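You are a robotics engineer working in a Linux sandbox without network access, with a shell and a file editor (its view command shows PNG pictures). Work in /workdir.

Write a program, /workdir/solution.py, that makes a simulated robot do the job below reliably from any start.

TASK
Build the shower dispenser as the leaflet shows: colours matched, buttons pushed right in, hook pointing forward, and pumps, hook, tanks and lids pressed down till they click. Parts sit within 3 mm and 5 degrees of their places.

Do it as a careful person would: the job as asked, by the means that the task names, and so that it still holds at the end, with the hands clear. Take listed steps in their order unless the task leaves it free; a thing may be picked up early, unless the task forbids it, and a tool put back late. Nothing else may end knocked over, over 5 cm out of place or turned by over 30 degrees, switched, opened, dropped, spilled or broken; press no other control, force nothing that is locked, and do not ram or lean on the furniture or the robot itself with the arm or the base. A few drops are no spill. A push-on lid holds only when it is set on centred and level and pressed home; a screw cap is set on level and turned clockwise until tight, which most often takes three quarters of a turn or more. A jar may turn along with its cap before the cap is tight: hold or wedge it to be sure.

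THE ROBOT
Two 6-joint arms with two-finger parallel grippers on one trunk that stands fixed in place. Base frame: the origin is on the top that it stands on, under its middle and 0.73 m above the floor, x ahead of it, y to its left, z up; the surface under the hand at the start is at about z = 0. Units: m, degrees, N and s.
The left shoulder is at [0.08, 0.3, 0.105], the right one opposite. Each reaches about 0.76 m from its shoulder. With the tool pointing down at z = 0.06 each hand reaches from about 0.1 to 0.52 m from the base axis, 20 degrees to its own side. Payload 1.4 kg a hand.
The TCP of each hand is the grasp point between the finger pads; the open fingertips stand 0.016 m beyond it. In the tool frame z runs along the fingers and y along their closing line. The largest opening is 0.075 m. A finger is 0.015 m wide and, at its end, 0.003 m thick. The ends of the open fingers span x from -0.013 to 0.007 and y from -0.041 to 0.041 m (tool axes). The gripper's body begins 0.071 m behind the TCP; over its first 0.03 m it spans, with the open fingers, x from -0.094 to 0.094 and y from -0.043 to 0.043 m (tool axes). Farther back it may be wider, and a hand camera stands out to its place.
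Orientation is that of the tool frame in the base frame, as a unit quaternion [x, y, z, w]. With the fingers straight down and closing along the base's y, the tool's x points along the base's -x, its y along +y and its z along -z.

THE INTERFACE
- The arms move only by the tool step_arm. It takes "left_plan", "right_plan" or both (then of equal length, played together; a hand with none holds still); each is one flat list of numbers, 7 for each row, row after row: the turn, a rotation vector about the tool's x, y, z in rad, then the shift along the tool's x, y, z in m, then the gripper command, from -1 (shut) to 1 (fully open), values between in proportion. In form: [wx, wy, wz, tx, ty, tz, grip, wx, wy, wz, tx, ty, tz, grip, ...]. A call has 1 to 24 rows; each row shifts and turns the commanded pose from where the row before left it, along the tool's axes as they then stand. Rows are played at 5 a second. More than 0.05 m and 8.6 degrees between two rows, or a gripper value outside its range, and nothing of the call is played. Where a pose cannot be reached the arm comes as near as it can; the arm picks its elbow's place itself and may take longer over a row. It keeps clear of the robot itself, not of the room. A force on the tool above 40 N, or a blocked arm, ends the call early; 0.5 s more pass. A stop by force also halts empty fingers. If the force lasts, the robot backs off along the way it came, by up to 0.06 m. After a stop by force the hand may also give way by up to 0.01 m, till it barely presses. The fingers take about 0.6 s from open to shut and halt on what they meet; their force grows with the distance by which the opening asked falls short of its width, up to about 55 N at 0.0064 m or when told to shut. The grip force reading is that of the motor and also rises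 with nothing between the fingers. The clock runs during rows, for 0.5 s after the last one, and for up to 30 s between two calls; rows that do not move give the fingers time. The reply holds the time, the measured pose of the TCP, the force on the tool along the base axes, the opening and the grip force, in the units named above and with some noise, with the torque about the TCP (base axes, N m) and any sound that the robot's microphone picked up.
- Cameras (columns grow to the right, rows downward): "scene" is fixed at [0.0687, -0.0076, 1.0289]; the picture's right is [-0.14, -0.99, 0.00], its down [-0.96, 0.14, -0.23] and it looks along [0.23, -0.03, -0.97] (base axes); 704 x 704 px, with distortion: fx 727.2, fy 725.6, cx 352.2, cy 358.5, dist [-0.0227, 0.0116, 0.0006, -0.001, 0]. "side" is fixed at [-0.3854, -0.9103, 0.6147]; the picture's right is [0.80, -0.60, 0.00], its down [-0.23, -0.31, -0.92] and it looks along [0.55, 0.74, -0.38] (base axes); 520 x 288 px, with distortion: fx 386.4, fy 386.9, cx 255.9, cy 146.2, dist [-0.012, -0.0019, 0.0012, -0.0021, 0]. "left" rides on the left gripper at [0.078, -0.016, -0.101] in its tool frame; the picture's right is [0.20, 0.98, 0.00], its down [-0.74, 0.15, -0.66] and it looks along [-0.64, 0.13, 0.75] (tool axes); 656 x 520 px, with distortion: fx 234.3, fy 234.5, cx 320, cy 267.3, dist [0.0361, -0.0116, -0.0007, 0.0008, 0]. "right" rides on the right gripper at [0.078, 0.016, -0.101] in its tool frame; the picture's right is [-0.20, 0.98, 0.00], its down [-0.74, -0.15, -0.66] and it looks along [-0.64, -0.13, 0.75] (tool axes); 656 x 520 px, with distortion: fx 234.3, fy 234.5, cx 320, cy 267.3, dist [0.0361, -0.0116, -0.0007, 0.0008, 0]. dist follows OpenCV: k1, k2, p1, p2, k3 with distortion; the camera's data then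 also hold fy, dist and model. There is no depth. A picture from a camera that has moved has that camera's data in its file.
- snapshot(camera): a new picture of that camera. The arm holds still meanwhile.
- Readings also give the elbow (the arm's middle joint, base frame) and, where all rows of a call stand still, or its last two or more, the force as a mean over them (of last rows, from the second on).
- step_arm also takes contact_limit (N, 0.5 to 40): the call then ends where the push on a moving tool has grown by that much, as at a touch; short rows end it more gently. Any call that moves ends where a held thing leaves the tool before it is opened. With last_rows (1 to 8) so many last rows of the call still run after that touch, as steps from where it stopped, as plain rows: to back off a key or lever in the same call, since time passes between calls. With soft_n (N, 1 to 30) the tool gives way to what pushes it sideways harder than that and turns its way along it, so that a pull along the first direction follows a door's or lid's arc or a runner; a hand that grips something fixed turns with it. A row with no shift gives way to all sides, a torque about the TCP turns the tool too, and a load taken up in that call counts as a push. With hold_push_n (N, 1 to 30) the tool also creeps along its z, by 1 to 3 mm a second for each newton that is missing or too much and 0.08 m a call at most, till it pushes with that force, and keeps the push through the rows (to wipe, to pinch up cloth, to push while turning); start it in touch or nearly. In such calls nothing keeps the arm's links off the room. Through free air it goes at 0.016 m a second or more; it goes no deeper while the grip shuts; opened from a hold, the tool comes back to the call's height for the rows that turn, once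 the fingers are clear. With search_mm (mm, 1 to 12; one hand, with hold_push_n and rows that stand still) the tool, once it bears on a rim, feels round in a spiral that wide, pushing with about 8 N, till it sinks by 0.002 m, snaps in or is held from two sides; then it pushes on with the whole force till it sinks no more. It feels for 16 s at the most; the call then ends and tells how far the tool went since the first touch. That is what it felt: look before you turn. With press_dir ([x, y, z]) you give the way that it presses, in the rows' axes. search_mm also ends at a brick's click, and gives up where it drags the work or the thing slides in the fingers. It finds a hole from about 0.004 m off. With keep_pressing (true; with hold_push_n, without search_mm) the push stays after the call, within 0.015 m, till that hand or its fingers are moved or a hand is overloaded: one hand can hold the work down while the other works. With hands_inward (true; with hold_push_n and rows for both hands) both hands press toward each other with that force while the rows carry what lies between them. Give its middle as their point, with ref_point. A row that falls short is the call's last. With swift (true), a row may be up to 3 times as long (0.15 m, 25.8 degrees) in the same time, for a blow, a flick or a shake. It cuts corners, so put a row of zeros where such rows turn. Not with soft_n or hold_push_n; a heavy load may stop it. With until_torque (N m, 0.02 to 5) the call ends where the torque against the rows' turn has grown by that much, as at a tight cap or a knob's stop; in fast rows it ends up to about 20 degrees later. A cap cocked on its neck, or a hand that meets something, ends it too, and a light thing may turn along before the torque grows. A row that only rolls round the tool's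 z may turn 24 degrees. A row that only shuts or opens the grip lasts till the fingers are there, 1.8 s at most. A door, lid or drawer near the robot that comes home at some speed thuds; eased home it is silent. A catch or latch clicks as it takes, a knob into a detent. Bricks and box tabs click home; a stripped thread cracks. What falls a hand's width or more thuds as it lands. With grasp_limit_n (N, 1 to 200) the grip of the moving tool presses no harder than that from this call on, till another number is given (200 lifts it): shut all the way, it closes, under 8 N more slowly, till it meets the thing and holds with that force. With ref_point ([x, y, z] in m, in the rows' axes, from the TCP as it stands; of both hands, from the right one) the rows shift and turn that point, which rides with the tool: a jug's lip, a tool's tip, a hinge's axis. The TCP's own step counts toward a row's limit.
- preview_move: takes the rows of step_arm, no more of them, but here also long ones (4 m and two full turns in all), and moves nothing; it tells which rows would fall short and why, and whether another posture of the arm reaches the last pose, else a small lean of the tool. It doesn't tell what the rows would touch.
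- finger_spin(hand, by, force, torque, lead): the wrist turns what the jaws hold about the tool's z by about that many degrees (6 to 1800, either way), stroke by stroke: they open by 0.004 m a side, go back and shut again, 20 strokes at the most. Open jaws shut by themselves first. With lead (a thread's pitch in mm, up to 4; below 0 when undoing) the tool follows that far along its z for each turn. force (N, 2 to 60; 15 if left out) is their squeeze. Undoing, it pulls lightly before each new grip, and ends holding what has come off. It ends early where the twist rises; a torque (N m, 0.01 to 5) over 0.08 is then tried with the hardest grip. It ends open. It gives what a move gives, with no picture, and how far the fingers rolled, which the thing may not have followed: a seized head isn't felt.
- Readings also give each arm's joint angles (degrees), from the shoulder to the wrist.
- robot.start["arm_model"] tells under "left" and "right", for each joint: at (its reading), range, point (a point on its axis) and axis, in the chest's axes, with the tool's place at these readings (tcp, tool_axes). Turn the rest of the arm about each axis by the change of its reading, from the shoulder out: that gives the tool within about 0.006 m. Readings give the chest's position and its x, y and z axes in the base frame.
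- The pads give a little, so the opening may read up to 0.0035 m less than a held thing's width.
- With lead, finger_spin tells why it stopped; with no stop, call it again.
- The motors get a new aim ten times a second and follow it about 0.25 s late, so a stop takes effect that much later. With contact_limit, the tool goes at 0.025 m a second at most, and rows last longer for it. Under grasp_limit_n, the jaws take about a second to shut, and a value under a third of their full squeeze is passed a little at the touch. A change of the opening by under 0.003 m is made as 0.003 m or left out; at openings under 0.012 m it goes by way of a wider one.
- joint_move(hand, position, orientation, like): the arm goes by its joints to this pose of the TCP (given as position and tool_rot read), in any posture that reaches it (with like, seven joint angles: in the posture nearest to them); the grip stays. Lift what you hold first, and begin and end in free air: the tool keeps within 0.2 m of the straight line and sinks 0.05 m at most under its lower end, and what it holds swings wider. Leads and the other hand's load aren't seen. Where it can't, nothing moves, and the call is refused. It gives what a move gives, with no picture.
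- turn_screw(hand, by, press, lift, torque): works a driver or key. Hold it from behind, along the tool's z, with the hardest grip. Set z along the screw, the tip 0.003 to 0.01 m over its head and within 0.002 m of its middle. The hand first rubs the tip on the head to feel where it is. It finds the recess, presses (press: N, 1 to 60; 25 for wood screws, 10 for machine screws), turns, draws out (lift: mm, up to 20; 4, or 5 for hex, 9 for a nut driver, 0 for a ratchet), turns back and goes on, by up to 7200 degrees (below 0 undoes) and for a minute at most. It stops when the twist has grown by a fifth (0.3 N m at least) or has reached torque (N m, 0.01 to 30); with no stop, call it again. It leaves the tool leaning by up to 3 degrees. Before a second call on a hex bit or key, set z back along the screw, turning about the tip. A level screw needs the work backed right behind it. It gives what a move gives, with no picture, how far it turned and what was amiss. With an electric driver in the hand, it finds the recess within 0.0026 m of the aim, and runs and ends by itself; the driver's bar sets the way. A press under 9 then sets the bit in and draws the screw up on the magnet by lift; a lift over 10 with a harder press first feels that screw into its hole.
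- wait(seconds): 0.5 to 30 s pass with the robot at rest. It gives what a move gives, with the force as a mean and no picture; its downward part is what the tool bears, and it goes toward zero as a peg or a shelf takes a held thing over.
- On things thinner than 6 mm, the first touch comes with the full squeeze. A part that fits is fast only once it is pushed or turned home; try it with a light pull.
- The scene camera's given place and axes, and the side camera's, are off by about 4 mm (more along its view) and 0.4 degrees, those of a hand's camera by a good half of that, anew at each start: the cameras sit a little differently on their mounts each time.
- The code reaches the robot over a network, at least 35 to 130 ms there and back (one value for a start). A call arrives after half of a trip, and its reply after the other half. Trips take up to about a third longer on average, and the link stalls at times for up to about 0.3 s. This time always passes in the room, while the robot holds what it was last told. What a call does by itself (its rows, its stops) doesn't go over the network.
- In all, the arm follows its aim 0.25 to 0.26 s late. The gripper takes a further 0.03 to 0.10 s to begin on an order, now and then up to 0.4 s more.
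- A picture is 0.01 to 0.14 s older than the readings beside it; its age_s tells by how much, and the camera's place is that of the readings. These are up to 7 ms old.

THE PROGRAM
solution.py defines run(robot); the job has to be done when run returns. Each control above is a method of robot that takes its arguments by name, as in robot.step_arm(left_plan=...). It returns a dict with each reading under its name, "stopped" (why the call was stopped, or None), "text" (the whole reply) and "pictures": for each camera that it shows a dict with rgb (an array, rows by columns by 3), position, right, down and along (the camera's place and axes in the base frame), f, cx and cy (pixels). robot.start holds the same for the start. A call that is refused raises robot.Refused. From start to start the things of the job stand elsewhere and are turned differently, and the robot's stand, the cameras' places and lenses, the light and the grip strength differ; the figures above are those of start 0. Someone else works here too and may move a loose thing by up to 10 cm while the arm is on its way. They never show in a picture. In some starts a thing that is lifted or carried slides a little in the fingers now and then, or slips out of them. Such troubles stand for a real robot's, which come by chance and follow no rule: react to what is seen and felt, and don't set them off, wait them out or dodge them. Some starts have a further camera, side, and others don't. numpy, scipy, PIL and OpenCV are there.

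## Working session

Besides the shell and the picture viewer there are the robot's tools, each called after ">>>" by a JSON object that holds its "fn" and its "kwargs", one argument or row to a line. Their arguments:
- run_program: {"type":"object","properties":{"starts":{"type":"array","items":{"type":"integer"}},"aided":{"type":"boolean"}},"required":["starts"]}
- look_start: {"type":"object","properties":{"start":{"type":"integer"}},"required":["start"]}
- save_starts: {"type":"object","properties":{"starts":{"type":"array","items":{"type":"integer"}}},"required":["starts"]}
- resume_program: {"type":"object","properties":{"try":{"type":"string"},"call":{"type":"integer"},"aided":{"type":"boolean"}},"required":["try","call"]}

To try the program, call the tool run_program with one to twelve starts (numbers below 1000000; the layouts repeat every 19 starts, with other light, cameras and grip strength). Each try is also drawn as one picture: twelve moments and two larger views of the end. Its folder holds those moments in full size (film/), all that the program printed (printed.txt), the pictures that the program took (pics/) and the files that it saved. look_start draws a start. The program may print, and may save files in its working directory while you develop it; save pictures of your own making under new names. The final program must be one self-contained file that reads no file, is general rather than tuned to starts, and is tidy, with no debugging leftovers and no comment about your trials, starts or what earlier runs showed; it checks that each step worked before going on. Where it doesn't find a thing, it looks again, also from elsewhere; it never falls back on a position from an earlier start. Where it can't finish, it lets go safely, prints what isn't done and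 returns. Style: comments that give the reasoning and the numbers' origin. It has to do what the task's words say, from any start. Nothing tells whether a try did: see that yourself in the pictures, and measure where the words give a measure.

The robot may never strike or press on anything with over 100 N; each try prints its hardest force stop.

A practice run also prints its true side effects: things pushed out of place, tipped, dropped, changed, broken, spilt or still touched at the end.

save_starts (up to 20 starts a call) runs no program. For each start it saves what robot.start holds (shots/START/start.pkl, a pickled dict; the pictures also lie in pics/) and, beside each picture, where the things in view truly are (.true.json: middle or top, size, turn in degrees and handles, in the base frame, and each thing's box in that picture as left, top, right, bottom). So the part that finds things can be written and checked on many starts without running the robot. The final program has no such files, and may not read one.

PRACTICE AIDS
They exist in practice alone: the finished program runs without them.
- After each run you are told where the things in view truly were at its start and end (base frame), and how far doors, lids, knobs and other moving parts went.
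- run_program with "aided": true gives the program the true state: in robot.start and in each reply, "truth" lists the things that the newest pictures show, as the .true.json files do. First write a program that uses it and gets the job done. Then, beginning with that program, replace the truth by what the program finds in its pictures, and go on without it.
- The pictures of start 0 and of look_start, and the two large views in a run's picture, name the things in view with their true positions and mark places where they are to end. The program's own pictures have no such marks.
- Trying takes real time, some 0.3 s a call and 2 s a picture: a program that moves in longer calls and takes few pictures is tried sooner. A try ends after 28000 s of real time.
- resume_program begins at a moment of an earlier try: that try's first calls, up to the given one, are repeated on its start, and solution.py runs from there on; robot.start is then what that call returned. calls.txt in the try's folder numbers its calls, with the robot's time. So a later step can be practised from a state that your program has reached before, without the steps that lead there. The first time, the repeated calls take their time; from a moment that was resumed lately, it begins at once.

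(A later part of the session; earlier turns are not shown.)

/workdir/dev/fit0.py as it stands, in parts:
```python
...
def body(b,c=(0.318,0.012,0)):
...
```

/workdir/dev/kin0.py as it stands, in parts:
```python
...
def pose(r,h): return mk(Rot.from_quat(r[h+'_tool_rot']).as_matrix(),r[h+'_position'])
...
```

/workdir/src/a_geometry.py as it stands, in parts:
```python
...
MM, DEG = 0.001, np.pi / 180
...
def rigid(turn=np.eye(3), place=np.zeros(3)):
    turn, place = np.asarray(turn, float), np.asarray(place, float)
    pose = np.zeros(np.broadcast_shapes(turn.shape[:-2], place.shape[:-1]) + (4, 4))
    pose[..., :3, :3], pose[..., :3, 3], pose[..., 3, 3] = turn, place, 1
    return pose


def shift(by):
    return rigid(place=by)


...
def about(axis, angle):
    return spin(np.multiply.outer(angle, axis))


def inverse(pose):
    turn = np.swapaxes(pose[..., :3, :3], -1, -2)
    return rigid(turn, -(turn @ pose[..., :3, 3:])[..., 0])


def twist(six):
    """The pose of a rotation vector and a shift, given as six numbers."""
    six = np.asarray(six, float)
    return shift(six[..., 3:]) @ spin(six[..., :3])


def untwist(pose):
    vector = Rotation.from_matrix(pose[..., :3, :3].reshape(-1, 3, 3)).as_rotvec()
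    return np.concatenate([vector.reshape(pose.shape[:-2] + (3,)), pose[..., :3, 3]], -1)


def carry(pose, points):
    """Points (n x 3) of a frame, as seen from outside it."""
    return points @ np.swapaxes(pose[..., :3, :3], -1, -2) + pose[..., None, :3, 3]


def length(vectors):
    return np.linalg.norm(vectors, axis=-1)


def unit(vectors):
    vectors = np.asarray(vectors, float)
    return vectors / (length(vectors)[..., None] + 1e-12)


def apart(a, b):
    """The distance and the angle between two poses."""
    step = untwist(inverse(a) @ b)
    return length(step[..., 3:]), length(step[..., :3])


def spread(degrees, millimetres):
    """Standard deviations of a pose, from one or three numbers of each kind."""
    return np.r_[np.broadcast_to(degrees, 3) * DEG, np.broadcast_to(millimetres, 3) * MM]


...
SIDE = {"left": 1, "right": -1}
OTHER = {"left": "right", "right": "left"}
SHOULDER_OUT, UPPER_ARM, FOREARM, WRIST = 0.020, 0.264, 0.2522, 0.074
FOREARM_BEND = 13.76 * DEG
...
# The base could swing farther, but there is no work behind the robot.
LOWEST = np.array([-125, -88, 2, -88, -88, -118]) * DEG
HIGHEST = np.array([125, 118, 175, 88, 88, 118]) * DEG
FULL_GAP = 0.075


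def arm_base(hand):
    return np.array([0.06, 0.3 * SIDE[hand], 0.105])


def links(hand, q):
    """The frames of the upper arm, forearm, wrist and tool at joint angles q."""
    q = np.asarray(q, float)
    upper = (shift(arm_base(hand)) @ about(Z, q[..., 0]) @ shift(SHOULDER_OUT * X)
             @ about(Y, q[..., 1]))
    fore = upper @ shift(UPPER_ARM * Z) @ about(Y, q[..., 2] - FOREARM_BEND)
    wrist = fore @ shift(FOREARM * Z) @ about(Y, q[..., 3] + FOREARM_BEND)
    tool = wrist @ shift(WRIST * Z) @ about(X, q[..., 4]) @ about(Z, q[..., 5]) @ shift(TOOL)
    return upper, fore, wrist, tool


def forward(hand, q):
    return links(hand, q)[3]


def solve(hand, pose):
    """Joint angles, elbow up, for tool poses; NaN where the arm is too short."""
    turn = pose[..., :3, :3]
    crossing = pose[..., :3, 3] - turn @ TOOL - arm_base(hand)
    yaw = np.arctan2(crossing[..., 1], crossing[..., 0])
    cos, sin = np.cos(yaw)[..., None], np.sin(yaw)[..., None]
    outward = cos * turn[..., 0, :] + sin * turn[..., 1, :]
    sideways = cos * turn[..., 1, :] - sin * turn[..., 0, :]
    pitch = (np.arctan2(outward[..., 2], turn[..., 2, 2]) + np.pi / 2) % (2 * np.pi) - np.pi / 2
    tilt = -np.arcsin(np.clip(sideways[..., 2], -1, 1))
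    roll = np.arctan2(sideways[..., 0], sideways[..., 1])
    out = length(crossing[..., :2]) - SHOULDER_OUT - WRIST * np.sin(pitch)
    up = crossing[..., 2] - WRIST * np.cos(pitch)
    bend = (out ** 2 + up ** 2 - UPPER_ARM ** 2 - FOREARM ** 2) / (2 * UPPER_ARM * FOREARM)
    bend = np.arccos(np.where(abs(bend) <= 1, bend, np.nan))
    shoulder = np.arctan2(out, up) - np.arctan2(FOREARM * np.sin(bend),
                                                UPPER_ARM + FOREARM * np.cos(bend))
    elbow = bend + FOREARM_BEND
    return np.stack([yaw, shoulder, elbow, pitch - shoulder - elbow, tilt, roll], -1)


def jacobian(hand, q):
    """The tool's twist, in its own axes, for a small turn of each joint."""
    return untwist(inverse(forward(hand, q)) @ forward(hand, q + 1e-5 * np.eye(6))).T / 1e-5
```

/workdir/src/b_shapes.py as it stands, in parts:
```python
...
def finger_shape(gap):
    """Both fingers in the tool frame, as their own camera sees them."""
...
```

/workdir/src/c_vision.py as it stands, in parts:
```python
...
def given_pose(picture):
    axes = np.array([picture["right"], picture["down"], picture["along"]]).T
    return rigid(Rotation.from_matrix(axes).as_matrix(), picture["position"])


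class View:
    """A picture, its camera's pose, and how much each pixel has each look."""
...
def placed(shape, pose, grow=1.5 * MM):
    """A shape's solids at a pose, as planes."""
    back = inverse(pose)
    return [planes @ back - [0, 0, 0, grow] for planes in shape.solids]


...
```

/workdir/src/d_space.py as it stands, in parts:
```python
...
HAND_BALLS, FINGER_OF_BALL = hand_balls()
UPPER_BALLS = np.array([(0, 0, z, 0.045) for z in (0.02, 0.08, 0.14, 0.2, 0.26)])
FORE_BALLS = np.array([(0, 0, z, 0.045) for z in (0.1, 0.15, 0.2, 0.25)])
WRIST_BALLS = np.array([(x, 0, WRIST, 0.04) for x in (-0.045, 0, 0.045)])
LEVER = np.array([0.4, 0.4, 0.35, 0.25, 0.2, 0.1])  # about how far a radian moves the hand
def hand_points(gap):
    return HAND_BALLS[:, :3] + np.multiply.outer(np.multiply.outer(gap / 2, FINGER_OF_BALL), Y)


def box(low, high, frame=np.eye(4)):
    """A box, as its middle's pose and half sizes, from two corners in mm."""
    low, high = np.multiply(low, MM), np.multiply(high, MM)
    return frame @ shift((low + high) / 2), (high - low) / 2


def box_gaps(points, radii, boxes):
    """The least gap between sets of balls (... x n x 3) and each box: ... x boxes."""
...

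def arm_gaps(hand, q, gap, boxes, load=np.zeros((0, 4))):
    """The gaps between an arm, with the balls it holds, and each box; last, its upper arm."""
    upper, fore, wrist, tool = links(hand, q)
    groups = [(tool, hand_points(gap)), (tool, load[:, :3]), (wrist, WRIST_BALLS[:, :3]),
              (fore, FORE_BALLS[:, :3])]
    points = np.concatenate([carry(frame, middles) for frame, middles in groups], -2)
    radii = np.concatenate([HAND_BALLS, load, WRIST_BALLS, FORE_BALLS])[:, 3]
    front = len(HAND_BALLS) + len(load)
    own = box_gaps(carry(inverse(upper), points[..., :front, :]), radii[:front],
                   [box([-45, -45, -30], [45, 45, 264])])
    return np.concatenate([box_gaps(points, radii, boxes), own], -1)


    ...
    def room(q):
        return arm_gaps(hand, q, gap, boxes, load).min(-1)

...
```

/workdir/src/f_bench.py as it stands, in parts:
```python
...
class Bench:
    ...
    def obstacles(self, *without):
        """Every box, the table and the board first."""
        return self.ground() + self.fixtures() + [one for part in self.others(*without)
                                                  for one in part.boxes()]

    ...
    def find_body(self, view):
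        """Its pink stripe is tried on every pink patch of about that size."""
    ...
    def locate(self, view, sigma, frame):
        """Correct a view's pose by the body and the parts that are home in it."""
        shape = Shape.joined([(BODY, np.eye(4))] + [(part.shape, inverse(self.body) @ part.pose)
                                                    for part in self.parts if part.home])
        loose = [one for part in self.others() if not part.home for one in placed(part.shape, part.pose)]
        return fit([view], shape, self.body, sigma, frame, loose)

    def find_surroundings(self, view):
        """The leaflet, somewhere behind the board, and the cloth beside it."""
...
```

```bash
cd /workdir; python3 - <<'E'
import re
p='src/a_geometry.py'; s=open(p).read()
s=s.replace('''LOWEST = np.array([-125, -88, 2, -88, -88, -118]) * DEG
HIGHEST = np.array([125, 118, 175, 88, 88, 118]) * DEG
FULL_GAP = 0.075


def arm_base(hand):
    return np.array([0.06, 0.3 * SIDE[hand], 0.105])
''','''# The elbow and the tilt also keep off the angles at which the arm loses a freedom.
LOWEST = np.array([-125, -88, 32, -88, -78, -118]) * DEG
HIGHEST = np.array([125, 118, 175, 88, 78, 118]) * DEG
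FULL_GAP = 0.075
''')
s=s.replace('def links(hand, q)','def links(base, q)').replace('shift(arm_base(hand))','shift(base)').replace('def forward(hand, q):\n    return links(hand, q)','def forward(base, q):\n    return links(base, q)').replace('def solve(hand, pose)','def solve(base, pose)').replace('- arm_base(hand)','- base')
s=s[:s.index('def jacobian')]+'''def jacobian(q):
    """The tool's twist, in its own axes, for a small turn of each joint."""
    return untwist(inverse(forward(X, q)) @ forward(X, q + 1e-5 * np.eye(6))).T / 1e-5


def limit_gap(q):
    """The angle left to the nearest limit; below zero if out of reach."""
    q = np.asarray(q, float)
    lean = np.sin(np.cumsum(q[..., 1:4], -1) - [0, FOREARM_BEND, 0])
    out = SHOULDER_OUT + lean @ [UPPER_ARM, FOREARM, WRIST]
    # With the wrist over the base's axis, the base's angle is undefined: stay 6 cm in front.
    gap = np.minimum(np.minimum(q - LOWEST, HIGHEST - q).min(-1), (out - 0.06) / 0.3)
    return np.nan_to_num(gap, nan=-1)
'''
s=s.replace('OTHER = {"left": "right", "right": "left"}\n','')
open(p,'w').write(s)
p='src/d_space.py'; s=open(p).read()
s=s[:s.index('def arm_gaps')]+'''def arm_balls(base, q, gap, load=NO_LOAD):
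    """Middles and radii of the balls of a hand, its load, its wrist and its forearm."""
    _, fore, wrist, tool = links(base, q)
    groups = [(tool, hand_points(gap)), (tool, load[:, :3]), (wrist, WRIST_BALLS[:, :3]),
              (fore, FORE_BALLS[:, :3])]
    return (np.concatenate([carry(frame, middles) for frame, middles in groups], -2),
            np.concatenate([HAND_BALLS, load, WRIST_BALLS, FORE_BALLS])[:, 3])


def route(start, goal, room, rng):
    """Joint waypoints from start to goal, or None: a roadmap whose edges are tried lazily."""
    def far(a, b):
        return length((a - b) * LEVER)

    ends = np.array([start, goal])
    at_ends, least = room(ends), min(limit_gap(ends).min(), 0)

    def free(q):
        # 25 mm cover the sag and the corners that the lagging arm cuts. The ends may
        # have less, and from there the room must grow.
        need = (at_ends - 2 * MM + 0.1 * far(q[:, None], ends)).min(1)
        return (room(q) >= np.minimum(need, 25 * MM)) & (limit_gap(q) >= least)

    if free(np.linspace(start, goal, int(far(start, goal) / 0.012) + 2)).all():
        return ends
    share = np.clip(rng.uniform(-0.3, 1.3, (500, 1)), 0, 1)
    noise = rng.normal([0, -0.6, -0.3, 0.3, 0, 0], 0.6, (500, 6)) * rng.uniform(0.1, 0.9, (500, 1))
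    nodes = np.clip(start + share * (goal - start) + noise, LOWEST + 3 * DEG, HIGHEST - 3 * DEG)
    nodes = np.vstack([ends, nodes[free(nodes)][:120]])
    cost, tried = far(nodes[:, None], nodes) + 0.03, set()
    for _ in range(600):
        before = dijkstra(cost, indices=0, return_predecessors=True)[1]
        chain = [1]
        while chain[0] > 0:
            chain.insert(0, before[chain[0]])
        if chain[0] < 0:
            break
        for a, b in sorted(set(zip(chain, chain[1:])) - tried):
            tried.add((a, b))
            if not free(np.linspace(nodes[a], nodes[b], int(cost[a, b] / 0.012))).all():
                cost[a, b] = cost[b, a] = np.inf
                break
        else:
            return nodes[chain]
    return None
'''
s=s.replace('UPPER_BALLS = np.array([(0, 0, z, 0.045) for z in (0.02, 0.08, 0.14, 0.2, 0.26)])\n','')
s=s.replace('LEVER =','NO_LOAD = np.zeros((0, 4))\nLEVER =')
open(p,'w').write(s)
E
cat > src/g_arm.py <<'E'


# --------------------------------------------------------------------------
# Driving an arm whose joints have friction and whose readings are off.
# --------------------------------------------------------------------------

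READY = np.array([0, -10, 75, 75, 0, 0]) * DEG
PLAY = np.array([0.25, 0.6, 0.5, 0.5, 0.45, 0.38]) * DEG  # friction stops a joint so far short
BACKLASH = np.array([0.17, 0, 0, 0, 0, 0]) * DEG          # the base trails its motor by this
# What the readings may be off by: each joint, the base's place, and each joint
# once more for the part that changes with the posture.
ERRORS = np.r_[np.array([2, 2, 2, 3, 3, 4]) * DEG, np.full(3, 4 * MM), np.full(6, 0.2 * DEG)]
UPPER_ARM_BOX = box([-45, -45, -30], [45, 45, 264])


class Trouble(Exception):
    """A step went wrong: the job looks again and plans anew."""


class Arm:
    """Joint angles q are those of the readings; poses are true ones, in the bench's frame."""

    def __init__(self, robot, hand):
        self.robot, self.hand = robot, hand
        self.stand = np.array([0.06, 0.3 * SIDE[hand], 0.105])
        self.parked = READY + [100 * DEG * SIDE[hand], 0, 0, 0, 0, 0]
        self.take(robot.start)
        self.mount = inverse(forward(self.stand, self.q)) @ given_pose(robot.start["pictures"][hand])
        self.errors, self.doubt, self.seen_at = np.zeros(15), np.diag(ERRORS ** 2), self.q
        self.aim, self.wanted = self.q.copy(), self.q.copy()  # as commanded, and as meant
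        self.way, self.play, self.sag = np.zeros(6), PLAY.copy(), np.zeros(6)
        self.opening = FULL_GAP
        self.part, self.grasp = None, None  # what it holds, and the tool in that part's frame

    # ----- Where it is

    def take(self, reply):
        def read(name):
            return reply[f"{self.hand}_{name}"]
        turn = Rotation.from_quat(read("tool_rot")).as_matrix()
        self.q = solve(self.stand, rigid(turn, read("position")))
        self.gap, self.force = read("finger_gap"), np.array(read("wrist_force"))

    @property
    def base(self):
        return self.stand + self.errors[6:9]

    @property
    def offset(self):
        return self.errors[:6] + self.errors[9:]

    def tool(self):
        return forward(self.base, self.q + self.offset - BACKLASH * self.way)

    def solve(self, poses):
        return solve(self.base, poses) - self.offset

    def load(self):
        """The balls of what it holds, in the tool frame."""
        if self.part is None:
            return NO_LOAD
        balls = self.part.kind.balls
        return np.c_[carry(inverse(self.grasp), balls[:, :3]), balls[:, 3]]

    def gaps(self, q, gap, boxes, load=NO_LOAD):
        """Between the arm, with a load, and each box; last, its own upper arm."""
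        points, radii = arm_balls(self.base, q + self.offset, gap, load)
        front = len(HAND_BALLS) + len(load)
        upper = links(self.base, q + self.offset)[0]
        own = box_gaps(carry(inverse(upper), points[..., :front, :]), radii[:front], [UPPER_ARM_BOX])
        return np.concatenate([box_gaps(points, radii, boxes), own], -1)

    def outline(self):
        """Boxes round this arm, for the other one to keep clear of."""
        upper, fore, _, tool = links(self.base, self.q + self.offset)
        return [box([-50, -50, -40], [50, 50, 310], upper), box([-50, -50, 0], [50, 50, 330], fore),
                box([-100, -60, -210], [100, 60, 20], tool)]

    # ----- Learning its errors (a Kalman filter)

    def slopes(self):
        """The tool's twist for a change of each error."""
        joints = jacobian(self.q + self.offset)
        return np.hstack([joints, np.vstack([np.zeros((3, 3)), self.tool()[:3, :3].T]), joints])

    def uncertainty(self):
        """Of the tool's pose. What was learnt of another posture fades within some 25 degrees."""
        keep = np.r_[np.ones(9), np.full(6, np.exp(-length(self.q - self.seen_at) / (25 * DEG)))]
        self.errors, self.seen_at = self.errors * keep, self.q
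        self.doubt = self.doubt * np.outer(keep, keep) + np.diag((1 - keep ** 2) * ERRORS ** 2)
        return np.sqrt(np.diag(self.slopes() @ self.doubt @ self.slopes().T))

    def learn(self, tool, weight):
        """Take in where a picture puts the tool."""
        # Edge samples err alike, so the fit is half as sure as it reckons.
        noise = 4 * np.linalg.inv(weight + np.diag(spread(20, 100) ** -2.0)) + np.diag(spread(0.03, 0.1) ** 2)
        before = self.errors
        for _ in range(3):
            slopes = self.slopes()
            gain = self.doubt @ slopes.T @ np.linalg.inv(slopes @ self.doubt @ slopes.T + noise)
            miss = untwist(inverse(self.tool()) @ tool) + slopes @ (self.errors - before)
            self.errors = before + gain @ miss
        self.doubt = self.doubt - gain @ slopes @ self.doubt

    # ----- Moving

    def send(self, aims, **options):
        """Play commanded joint angles as rows; returns the last reply."""
        chain = [self.aim]
        for aim in aims:  # rows may be 0.05 m and 8.6 degrees long
            far, turn = apart(forward(self.stand, chain[-1]), forward(self.stand, aim))
            chain += list(np.linspace(chain[-1], aim, int(max(far / 0.046, turn / (8 * DEG))) + 2)[1:])
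        poses = forward(self.stand, chain)
        rows = np.c_[untwist(inverse(poses[:-1]) @ poses[1:]),
                     np.full(len(chain) - 1, 2 * self.opening / FULL_GAP - 1)]
        for first in range(0, len(rows), 24):
            plan = {f"{self.hand}_plan": rows[first:first + 24].ravel().tolist()}
            reply = self.robot.step_arm(**plan, **options)
            self.take(reply)
            self.aim = chain[min(first + 24, len(rows))]
            if reply["stopped"]:
                self.resume()
                raise Trouble(f"the {self.hand} arm was stopped: {reply['stopped']}")
        return reply

    def resume(self):
        """Go on from where the arm stands, after the robot has moved it by itself."""
        self.aim, self.wanted = self.q.copy(), self.q.copy()

    def follow(self, path):
        """Lead each joint by its play, the way it is going, so that it keeps to the path."""
        aims = []
        for q in list(path) + [path[-1]]:
            self.way = np.clip(self.way + (q - self.wanted) / (0.15 * DEG), -1, 1)
            self.wanted = q
            aims.append(q + self.sag + self.way * self.play)
        return self.send(aims)

    def travel(self, waypoints):
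        """Straight in the joints, halting at each corner, as the arm lags by a row or more."""
        path = []
        for a, b in zip([self.wanted, *waypoints], waypoints):
            poses = forward(self.stand, np.linspace(a, b, 11))
            far, turn = apart(poses[:-1], poses[1:])
            count = int(10 * max(far.max() / 0.03, turn.max() / (6.5 * DEG))) + 3
            share = np.linspace(0, 1, count + 1)[1:, None]
            path += list(a + (b - a) * (share + share ** 2 * (3 - 2 * share)) / 2) + [b]
        self.follow(path)

    def line(self, start, goal, step):
        """Joint angles along a straight move of the tool."""
        six = untwist(inverse(start) @ goal)
        count = int(max(length(six[3:]) / step, length(six[:3]) / (3 * DEG))) + 1
        path = self.solve(start @ twist(np.linspace(0, 1, count + 1)[:, None] * six))
        if limit_gap(path).min() < -1.5 * DEG:
            raise Trouble(f"the {self.hand} arm cannot reach along a straight move")
        return path

    def glide(self, goal, step=8 * MM):
        return self.follow(self.line(forward(self.base, self.wanted + self.offset), goal, step)[1:])

    def settle(self, goal, back, within):
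        """Come to a pose from `back` of it, again and again until it is met within a distance.

        A joint at rest sticks and then jumps, so small corrections fail. A run-up that
        takes every joint the same way each time ends alike each time, and can be aimed.
        """
        for _ in range(4):
            path = self.line(shift(back) @ goal, goal, 6 * MM)
            last = path[-1] - path[-2]
            way = np.where(abs(last) > 0.1 * DEG, np.sign(last), np.where(self.way < 0, -1, 1))
            path = path + BACKLASH * way
            lazy = abs(path[-1] - path[0]) < 0.7 * DEG
            start = np.where(lazy, path[-1] - 0.7 * DEG * way, path[0])
            path = np.where(lazy, path[-1], path)
            lead_in = self.line(forward(self.base, self.wanted + self.offset), shift(back) @ goal, 8 * MM)
            self.follow([*lead_in[1:-1], start, start, *path])
            miss = path[-1] - self.q
            if abs(miss).max() > 2.5 * DEG:
                raise Trouble(f"the {self.hand} arm is held up")
            self.sag += 0.75 * miss
            self.play = np.clip(self.play + 0.25 * miss * self.way, PLAY / 2, PLAY * 2)
            if apart(self.tool(), goal)[0] < within:
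                break

    def set_fingers(self, gap, **options):
        self.opening = np.clip(gap, 0, FULL_GAP)
        return self.send([self.aim] * 5, **options)
E
cat > dev/rec.py <<'E'
"""dev wrapper: records every call, and can replay them."""
import pickle,cv2,numpy as np,os,time
def pack(r):
    r=dict(r)
    if 'pictures' in r: r['pictures']={c:dict(p,rgb=cv2.imencode('.png',p['rgb'],[cv2.IMWRITE_PNG_COMPRESSION,1])[1]) for c,p in r['pictures'].items()}
    return r
def unpack(r):
    r=dict(r)
    if 'pictures' in r: r['pictures']={c:dict(p,rgb=cv2.imdecode(p['rgb'],1)) for c,p in r['pictures'].items()}
    return r
class Rec:
    def __init__(s,robot):
        s.robot=robot; s.start=robot.start; s.Refused=robot.Refused; s.f=open('log.pkl','wb'); s.n=0; s.last=robot.start; s.truth=robot.start.get('truth'); s.time=0
        s.put(('start',{},pack(robot.start)))
    def put(s,x): pickle.dump(x,s.f); s.f.flush()
    def __getattr__(s,name):
        if name.startswith('__'): raise AttributeError(name)
        def call(**k):
            r=getattr(s.robot,name)(**k); s.n+=1; s.put((name,k,pack(r)))
            if 'left_position' in r: s.last=r; s.time=r['time']
            if r.get('truth'): s.truth=r['truth']
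            return r
        return call
def load_log(d):
    L=[]; f=open(os.path.join(d,'log.pkl'),'rb')
    while True:
        try: L.append(pickle.load(f))
        except Exception: return L
class End(BaseException): pass
class Replay:
    class Refused(Exception): pass
    def __init__(s,d,n=0,stop=None):
        s.L=load_log(d); s.start=unpack(s.L[0][2]); s.n=n; s.stop=stop or len(s.L)-1; s.last=s.start; s.truth=s.start.get('truth'); s.time=0
    def __getattr__(s,name):
        if name.startswith('__'): raise AttributeError(name)
        def call(**k):
            if s.n>=s.stop: raise End('end')
            s.n+=1; nm,kk,r=s.L[s.n]
            if nm!=name or set(k)!=set(kk): raise End(f'call {s.n} differs: {nm} {list(kk)} vs {name} {list(k)}')
            if 'left_position' in r: s.last=r; s.time=r['time']
            if r.get('truth'): s.truth=r['truth']
            return unpack(r)
        return call
E
sed -n 1,12p runs/006_start1/calls.txt; tail -5 runs/006_start1/printed.txt; ls runs/006_start1 runs/006_start1/pics | head -20; du -sh runs; df -h /workdir | tail -1
```

```text
1 4.2 s step_arm
2 8.3 s step_arm
3 8.4 s snapshot
4 12.4 s step_arm
5 12.4 s snapshot
6 14.8 s step_arm
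7 14.9 s snapshot
8 16.9 s step_arm
9 16.9 s snapshot
10 18.7 s step_arm
11 18.7 s snapshot
12 22.1 s step_arm
runs/006_start1:
calls.txt
film
film.png
log.pkl
pics
printed.txt
solution.py

runs/006_start1/pics:
000_left.json
000_left.png
000_right.json
000_right.png
000_scene.json
000_scene.png
000_side.json
000_side.png
004_scene.json
004_scene.png
509M	runs
/dev/vda        252G  2.1G   80G   3% /
```

```bash
cd /workdir; sed -i 's/np.full(3, 4 \* MM), np.full(6, 0.2 \* DEG)\]/np.array([9, 9, 3]) * MM, np.full(6, 0.2 * DEG)]/' src/g_arm.py
cat > src/i_job.py <<'E'


# --------------------------------------------------------------------------
# The job.
# --------------------------------------------------------------------------

SURE = 0.45  # the body scores 0.6 to 0.9 where it is truly found


class Job:
    def __init__(self, robot):
        self.robot, self.bench, self.rng = robot, Bench(), np.random.default_rng(0)
        self.arms = [Arm(robot, hand) for hand in SIDE]
        self.scene = given_pose(robot.start["pictures"]["scene"])

    # ----- Getting about

    def boxes(self, arm, *without):
        return self.bench.obstacles(*without) + [one for other in self.arms if other is not arm
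                                                 for one in other.outline()]

    def move(self, arm, goal, extra=()):
        boxes, load = self.boxes(arm) + list(extra), arm.load()
        for _ in range(3):
            way = route(arm.wanted, goal, lambda q: arm.gaps(q, arm.opening, boxes, load).min(-1), self.rng)
            if way is not None:
                return arm.travel(way[1:])
        raise Trouble(f"the {arm.hand} arm finds no free way")

    def clear_start(self):
        """The fingers may start round the top of a standing tank: first straight up."""
        for arm in self.arms:
            lifts = arm.solve(shift(np.arange(0, 0.05, 0.005)[:, None] * Z) @ arm.tool())
            arm.follow(lifts[limit_gap(lifts) >= min(limit_gap(arm.q), DEG) - 1e-6])
            arm.travel([READY, arm.parked])

    def viewpoints(self, arm, target, count, extra=()):
        """Postures, unlike each other, that show a point to the hand's camera from 15 to 28 cm."""
        draws = self.rng.normal(size=(8000, 7))
        along = unit(draws[:, :3] * [0.6, 0.6, 0.2] + [0.4, 0, -1])
        right = unit(np.cross(along, draws[:, 3:6]))
        eye = target - along * self.rng.uniform(0.15, 0.28, (len(draws), 1))
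        # The fingers fill the picture's lower half, so the point is put above the middle.
        cameras = rigid(np.stack([right, np.cross(along, right), along], -1), eye) @ about(X, -0.3 + 0.08 * draws[:, 6])
        q = arm.solve(cameras @ inverse(arm.mount))
        q = q[limit_gap(q) > 8 * DEG]
        q = q[arm.gaps(q, arm.opening, self.boxes(arm) + list(extra), arm.load()).min(-1) > 0.03]
        if not len(q):
            return []
        chosen = [q[length(q - np.median(q, 0)).argmin()]]
        while len(chosen) < count:
            chosen.append(q[length((q[:, None] - chosen) * LEVER).min(1).argmax()])
        return chosen

    # ----- Looking

    def picture(self, camera):
        return self.robot.snapshot(camera=camera)["pictures"][camera]

    @staticmethod
    def hold_view(arm, view, tool):
        """Put a hand's view at a pose of its tool, with the fingers and their load in the way."""
        view.pose, view.solids = tool @ arm.mount, placed(finger_shape(arm.gap), tool)
        if arm.part is not None:
            view.solids += placed(arm.part.shape, tool @ inverse(arm.grasp), 3 * MM)

    def register(self, arm, view):
        """Correct what is known of an arm's errors by the bench in its camera's view."""
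        sigma, best = arm.uncertainty(), None
        near = np.clip(1.5 * sigma, spread(0.4, 1.5), spread(1.5, 6))  # how far one fit reaches
        for attempt in range(40 if (sigma > near).any() else 3):
            errors = self.rng.multivariate_normal(np.zeros(15), arm.doubt) * min(attempt / 8, 1)
            tool = arm.tool() @ twist(arm.slopes() @ errors)
            self.hold_view(arm, view, tool)
            found = self.bench.locate(view, near, tool)
            if found.count > 40 and (best is None or found.score > best[0].score):
                best = found, self.bench.body @ inverse(found.pose) @ tool
            if best is not None and best[0].score > SURE + 0.1:
                break
        good = best is not None and best[0].score > SURE
        if good:
            self.hold_view(arm, view, best[1])
            found = self.bench.locate(view, spread(0.5, 2), best[1])
            arm.learn(self.bench.body @ inverse(found.pose) @ best[1], found.weight)
        self.hold_view(arm, view, arm.tool())
        return good

    def look(self, arm):
        view = View(self.picture(arm.hand), arm.mount)
        self.register(arm, view)
        return view

    def calibrate(self, arm):
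        """Find the camera's place by the fingers, then the arm's errors by the body."""
        # Until then the hand may be 3 cm off, so it stays above the tallest part.
        aloft, good = [box([100, -900, 0], [900, 900, 125])], 0
        mount, fingers = arm.mount, []
        for q in self.viewpoints(arm, self.bench.body[:3, 3] + 0.05 * Z, 8, aloft):
            self.move(arm, q, aloft)
            picture = self.picture(arm.hand)
            fingers.append(View(picture, mount))
            found = fit(fingers, finger_shape(arm.gap), np.eye(4), spread(0.25, [1.7, 1.7, 3]), mount)
            arm.mount = inverse(found.pose) @ mount
            good += self.register(arm, View(picture, mount))
            if good == 4:
                return self.move(arm, arm.parked, aloft)
        raise Trouble(f"the {arm.hand} camera does not find the dispenser body")

    def scene_view(self):
        return View(self.picture("scene"), self.scene)

    def begin(self):
        self.clear_start()
        for _ in range(3):
            view = self.scene_view()
            if self.bench.find_body(view):
                break
        else:
            raise Trouble("the dispenser body is not to be seen")
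        # The body, standing level on the table, fixes the frame that all else is measured in.
        found = self.bench.locate(view, spread(0.5, [5, 5, 8]), view.pose)
        self.scene = view.pose = self.bench.body @ inverse(found.pose) @ view.pose
        self.bench.find_surroundings(view)
        for arm in self.arms:
            self.calibrate(arm)
E
cat > dev/build.py <<'E'
import glob,sys
src=''.join(open(f).read() for f in sorted(glob.glob('/workdir/src/*.py')))
if len(sys.argv)>1: src+='\n\nimport sys; sys.path.insert(0,"/workdir/dev")\n'+open('/workdir/dev/trace.py').read()+'\n'+open('/workdir/dev/'+sys.argv[1]).read()
open('/workdir/solution.py','w').write(src); print(len(src.splitlines()),'lines')
E
cat > dev/trace.py <<'E'
import os,pickle,time,traceback,functools
from rec import Rec
np.set_printoptions(suppress=True,linewidth=200,precision=2)
def sixs(v): return '['+' '.join('%5.2f'%a for a in np.r_[v[:3]/DEG,v[3:]/MM])+']'
_tr=[None,None]
def T(*a):
    r=_tr[1]; line=('%4d %6.1f '%(r.n,r.time) if r is not None else '')+' '.join(str(x) for x in a)
    if _tr[0] is None: print(line)
    else: _tr[0].write(line+'\n'); _tr[0].flush()
def wrap(cls,name,before=None,after=None):
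    f=getattr(cls,name)
    @functools.wraps(f)
    def g(*a,**k):
        c=before(*a,**k) if before else None; t=time.process_time()
        r=f(*a,**k)
        if after: after(r,c,time.process_time()-t,*a,**k)
        return r
    setattr(cls,name,g)
_loc=[]
wrap(Bench,'locate',after=lambda r,c,t,*a:_loc.append(r))
wrap(Job,'register',before=lambda s,arm,v:(_loc.clear(),arm.tool())[1],after=lambda r,c,t,s,arm,v:T('  reg',arm.hand,r,'%.2f/%d x%d'%(_loc[-1].score,_loc[-1].count,len(_loc)),sixs(untwist(inverse(c)@arm.tool())),'%.1fs'%t))
E
cat > dev/x1.py <<'E'
def run(robot):
    R=Rec(robot); _tr[:]=[open('trace.txt','w'),R]; job=Job(R)
    m0=[a.mount for a in job.arms]
    try:
        job.begin(); job.scene_view()
        for a,m in zip(job.arms,m0): T(a.hand,a.errors[:6]/DEG,a.errors[6:9]/MM,sixs(untwist(inverse(m)@a.mount)))
    except Exception: T(traceback.format_exc()); print('failed')
E
python3 dev/build.py x1.py; python3 -c "
import solution"
```

```text
1294 lines
```

>>> {"fn": "run_program", "kwargs": {
  "starts": [19,21]
}}

```text
start 19: the program ran to its end; ended at 103 s after 35 calls; force stops 0; side effects: none; picture: runs/007_start19/film.png
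truly, at the start (base frame, m): blue push button middle [0.257, -0.278, 0.023], turned 70.0 degrees; pink push button middle [0.255, 0.2, 0.023], turned 135.0 degrees; green push button middle [0.196, 0.261, 0.023], turned 82.0 degrees; pump unit middle [0.488, 0.269, 0.012], turned 53.0 degrees; blue shampoo tank middle [0.366, -0.174, 0.039], turned 85.0 degrees; blue tank lid middle [0.31, 0.34, 0.021], turned -80.0 degrees; pump unit middle [0.336, 0.217, 0.024], turned 64.0 degrees; pink conditioner tank middle [0.412, 0.305, 0.06], turned -90.0 degrees; pink tank lid middle [0.448, -0.261, 0.021], turned -148.0 degrees; pump unit middle [0.356, -0.303, 0.024], turned 158.0 degrees; green body wash tank middle [0.408, 0.168, 0.039], turned 168.0 degrees; green tank lid middle [0.322, -0.25, 0.021], turned -90.0 degrees; flannel hook middle [0.242, -0.149, 0.02], turned -110.0 degrees; small yellow t-shirt middle [0.407, 0.529, 0.028], its own corners (two of the hem, then the upper outer ends) [[0.344, 0.547, 0.002], [0.373, 0.46, 0.002], [0.403, 0.433, 0.001], [0.363, 0.611, 0.001]], the middle of its top edge [0.507, 0.508, 0.002], 20% lying open; brown work board middle [0.322, 0.025, 0.01], turned -90.0 degrees; dispenser body middle [0.318, 0.012, 0.057], turned -90.0 degrees
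truly, at the end (base frame, m): blue push button middle [0.257, -0.278, 0.023], turned 70.0 degrees; pink push button middle [0.255, 0.2, 0.023], turned 135.0 degrees; green push button middle [0.196, 0.261, 0.023], turned 82.0 degrees; pump unit middle [0.488, 0.269, 0.012], turned 53.0 degrees; blue shampoo tank middle [0.366, -0.174, 0.039], turned 85.0 degrees; blue tank lid middle [0.31, 0.34, 0.021], turned -80.0 degrees; pump unit middle [0.336, 0.217, 0.024], turned 64.0 degrees; pink conditioner tank middle [0.412, 0.305, 0.06], turned -90.0 degrees; pink tank lid middle [0.448, -0.261, 0.021], turned -148.0 degrees; pump unit middle [0.356, -0.303, 0.024], turned 158.0 degrees; green body wash tank middle [0.408, 0.168, 0.039], turned 168.0 degrees; green tank lid middle [0.322, -0.25, 0.021], turned -90.0 degrees; flannel hook middle [0.242, -0.149, 0.02], turned -110.0 degrees

start 21: the program ran to its end; ended at 116 s after 38 calls; force stops 0; side effects: none; picture: runs/007_start21/film.png
truly, at the start (base frame, m): blue push button middle [0.274, -0.345, 0.019], turned 6.0 degrees; pink push button middle [0.234, 0.187, 0.023], turned -90.0 degrees; green push button middle [0.237, 0.285, 0.023], turned -90.0 degrees; pump unit middle [0.293, 0.221, 0.024], turned -171.0 degrees; blue shampoo tank middle [0.432, -0.167, 0.039], turned -2.0 degrees; blue tank lid middle [0.322, 0.33, 0.021], turned -90.0 degrees; pump unit middle [0.333, 0.265, 0.024], turned -88.0 degrees; pink conditioner tank middle [0.448, 0.263, 0.039], turned -11.0 degrees; pink tank lid middle [0.412, -0.275, 0.021], turned -90.0 degrees; pump unit middle [0.426, -0.351, 0.017], turned -142.0 degrees; green body wash tank middle [0.412, 0.158, 0.039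], turned -44.0 degrees; green tank lid middle [0.325, -0.235, 0.021], turned 149.0 degrees; flannel hook middle [0.254, -0.186, 0.02], turned -158.0 degrees; small yellow t-shirt middle [0.407, 0.529, 0.028], its own corners (two of the hem, then the upper outer ends) [[0.344, 0.547, 0.002], [0.373, 0.46, 0.002], [0.403, 0.433, 0.001], [0.363, 0.611, 0.001]], the middle of its top edge [0.507, 0.508, 0.002], 20% lying open; brown work board middle [0.322, 0.025, 0.01], turned -90.0 degrees; dispenser body middle [0.318, 0.012, 0.057], turned -90.0 degrees
truly, at the end (base frame, m): blue push button middle [0.274, -0.345, 0.019], turned 6.0 degrees; pink push button middle [0.234, 0.187, 0.023], turned -90.0 degrees; green push button middle [0.237, 0.285, 0.023], turned -90.0 degrees; pump unit middle [0.293, 0.221, 0.024], turned -171.0 degrees; blue shampoo tank middle [0.432, -0.167, 0.039], turned -2.0 degrees; blue tank lid middle [0.322, 0.33, 0.021], turned -90.0 degrees; pump unit middle [0.333, 0.265, 0.024], turned -88.0 degrees; pink conditioner tank middle [0.448, 0.263, 0.039], turned -11.0 degrees; pink tank lid middle [0.412, -0.275, 0.021], turned -90.0 degrees; pump unit middle [0.426, -0.351, 0.017], turned -142.0 degrees; green body wash tank middle [0.412, 0.158, 0.039], turned -44.0 degrees; green tank lid middle [0.325, -0.235, 0.021], turned 149.0 degrees; flannel hook middle [0.254, -0.186, 0.02], turned -158.0 degrees
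```

```bash
cd /workdir; cat runs/007_start19/trace.txt runs/007_start21/trace.txt; cat runs/007_start19/printed.txt | tail -3
```

```text
  10   28.5   reg left True 0.77/480 x2 [-2.42 -2.91  0.72 -10.46 -12.76  2.53] 0.1s
  13   35.2   reg left True 0.82/367 x2 [ 1.05  0.51  0.35  2.25 -1.13 -3.28] 0.1s
  17   47.7   reg left True 0.86/416 x2 [ 0.54  0.11  0.86 -2.62 -1.29  2.64] 0.1s
  20   58.8   reg left True 0.86/467 x2 [ 0.55  0.07 -0.05  0.12 -1.32 -2.27] 0.1s
  25   74.9   reg right True 0.86/485 x2 [ 1.37 -1.28  2.44 -1.58 -9.99 -1.24] 0.1s
  27   79.3   reg right True 0.91/393 x2 [ 0.39 -0.14  0.08 -3.03  2.32 -1.33] 0.1s
  29   82.0   reg right True 0.85/386 x2 [-0.30  0.26  0.08  1.89  0.98 -1.64] 0.1s
  32   92.7   reg right True 0.89/418 x2 [-0.44  0.01 -0.13 -1.12  1.78  2.05] 0.1s
  35  103.0 left [-0.55  0.45 -0.72 -0.42 -3.73  0.31] [ -1.54 -15.47  -1.06] [ 0.01  0.08  0.30 -1.54  1.13 -3.50]
  35  103.0 right [ 0.32  0.67 -0.82 -0.16  1.99  2.81] [ -0.78 -12.63  -0.6 ] [ 0.29 -0.08 -0.28 -0.80 -0.72  3.32]
  10   28.6   reg left True 0.80/494 x2 [ 0.37 -2.56  1.52 -0.40 -4.58 -2.21] 0.1s
  13   35.4   reg left True 0.84/388 x2 [ 1.23  0.25  0.37 -2.57 -0.64 -4.83] 0.1s
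  17   47.8   reg left True 0.86/437 x2 [ 0.28 -0.33  0.63 -2.86 -0.50  1.24] 0.1s
  20   58.9   reg left True 0.87/490 x2 [ 0.38 -0.29 -0.03 -1.17 -1.27 -1.41] 0.1s
  25   75.2   reg right True 0.87/481 x2 [ 0.30 -1.04  3.83 -1.26  5.30  0.39] 0.1s
  28   83.7   reg right True 0.87/438 x2 [-0.31 -0.49 -0.17 -1.03  0.85  2.19] 0.1s
  32   95.6   reg right True 0.90/390 x2 [-0.31 -0.31 -0.04 -1.65  2.27 -1.86] 0.1s
  35  105.7   reg right True 0.90/415 x2 [ 0.00 -0.38  0.09 -1.90 -0.55  1.34] 0.1s
  38  115.8 left [-0.01  0.27 -0.68 -1.86 -1.16  1.97] [-10.07   1.7   -0.91] [ 0.16  0.04  0.17 -0.76 -3.37 -3.09]
  38  115.8 right [-0.21  0.11  0.06 -0.65  0.58  3.69] [-3.09  2.08  0.49] [ 0.12  0.04  0.15 -0.15 -0.21  1.17]
```

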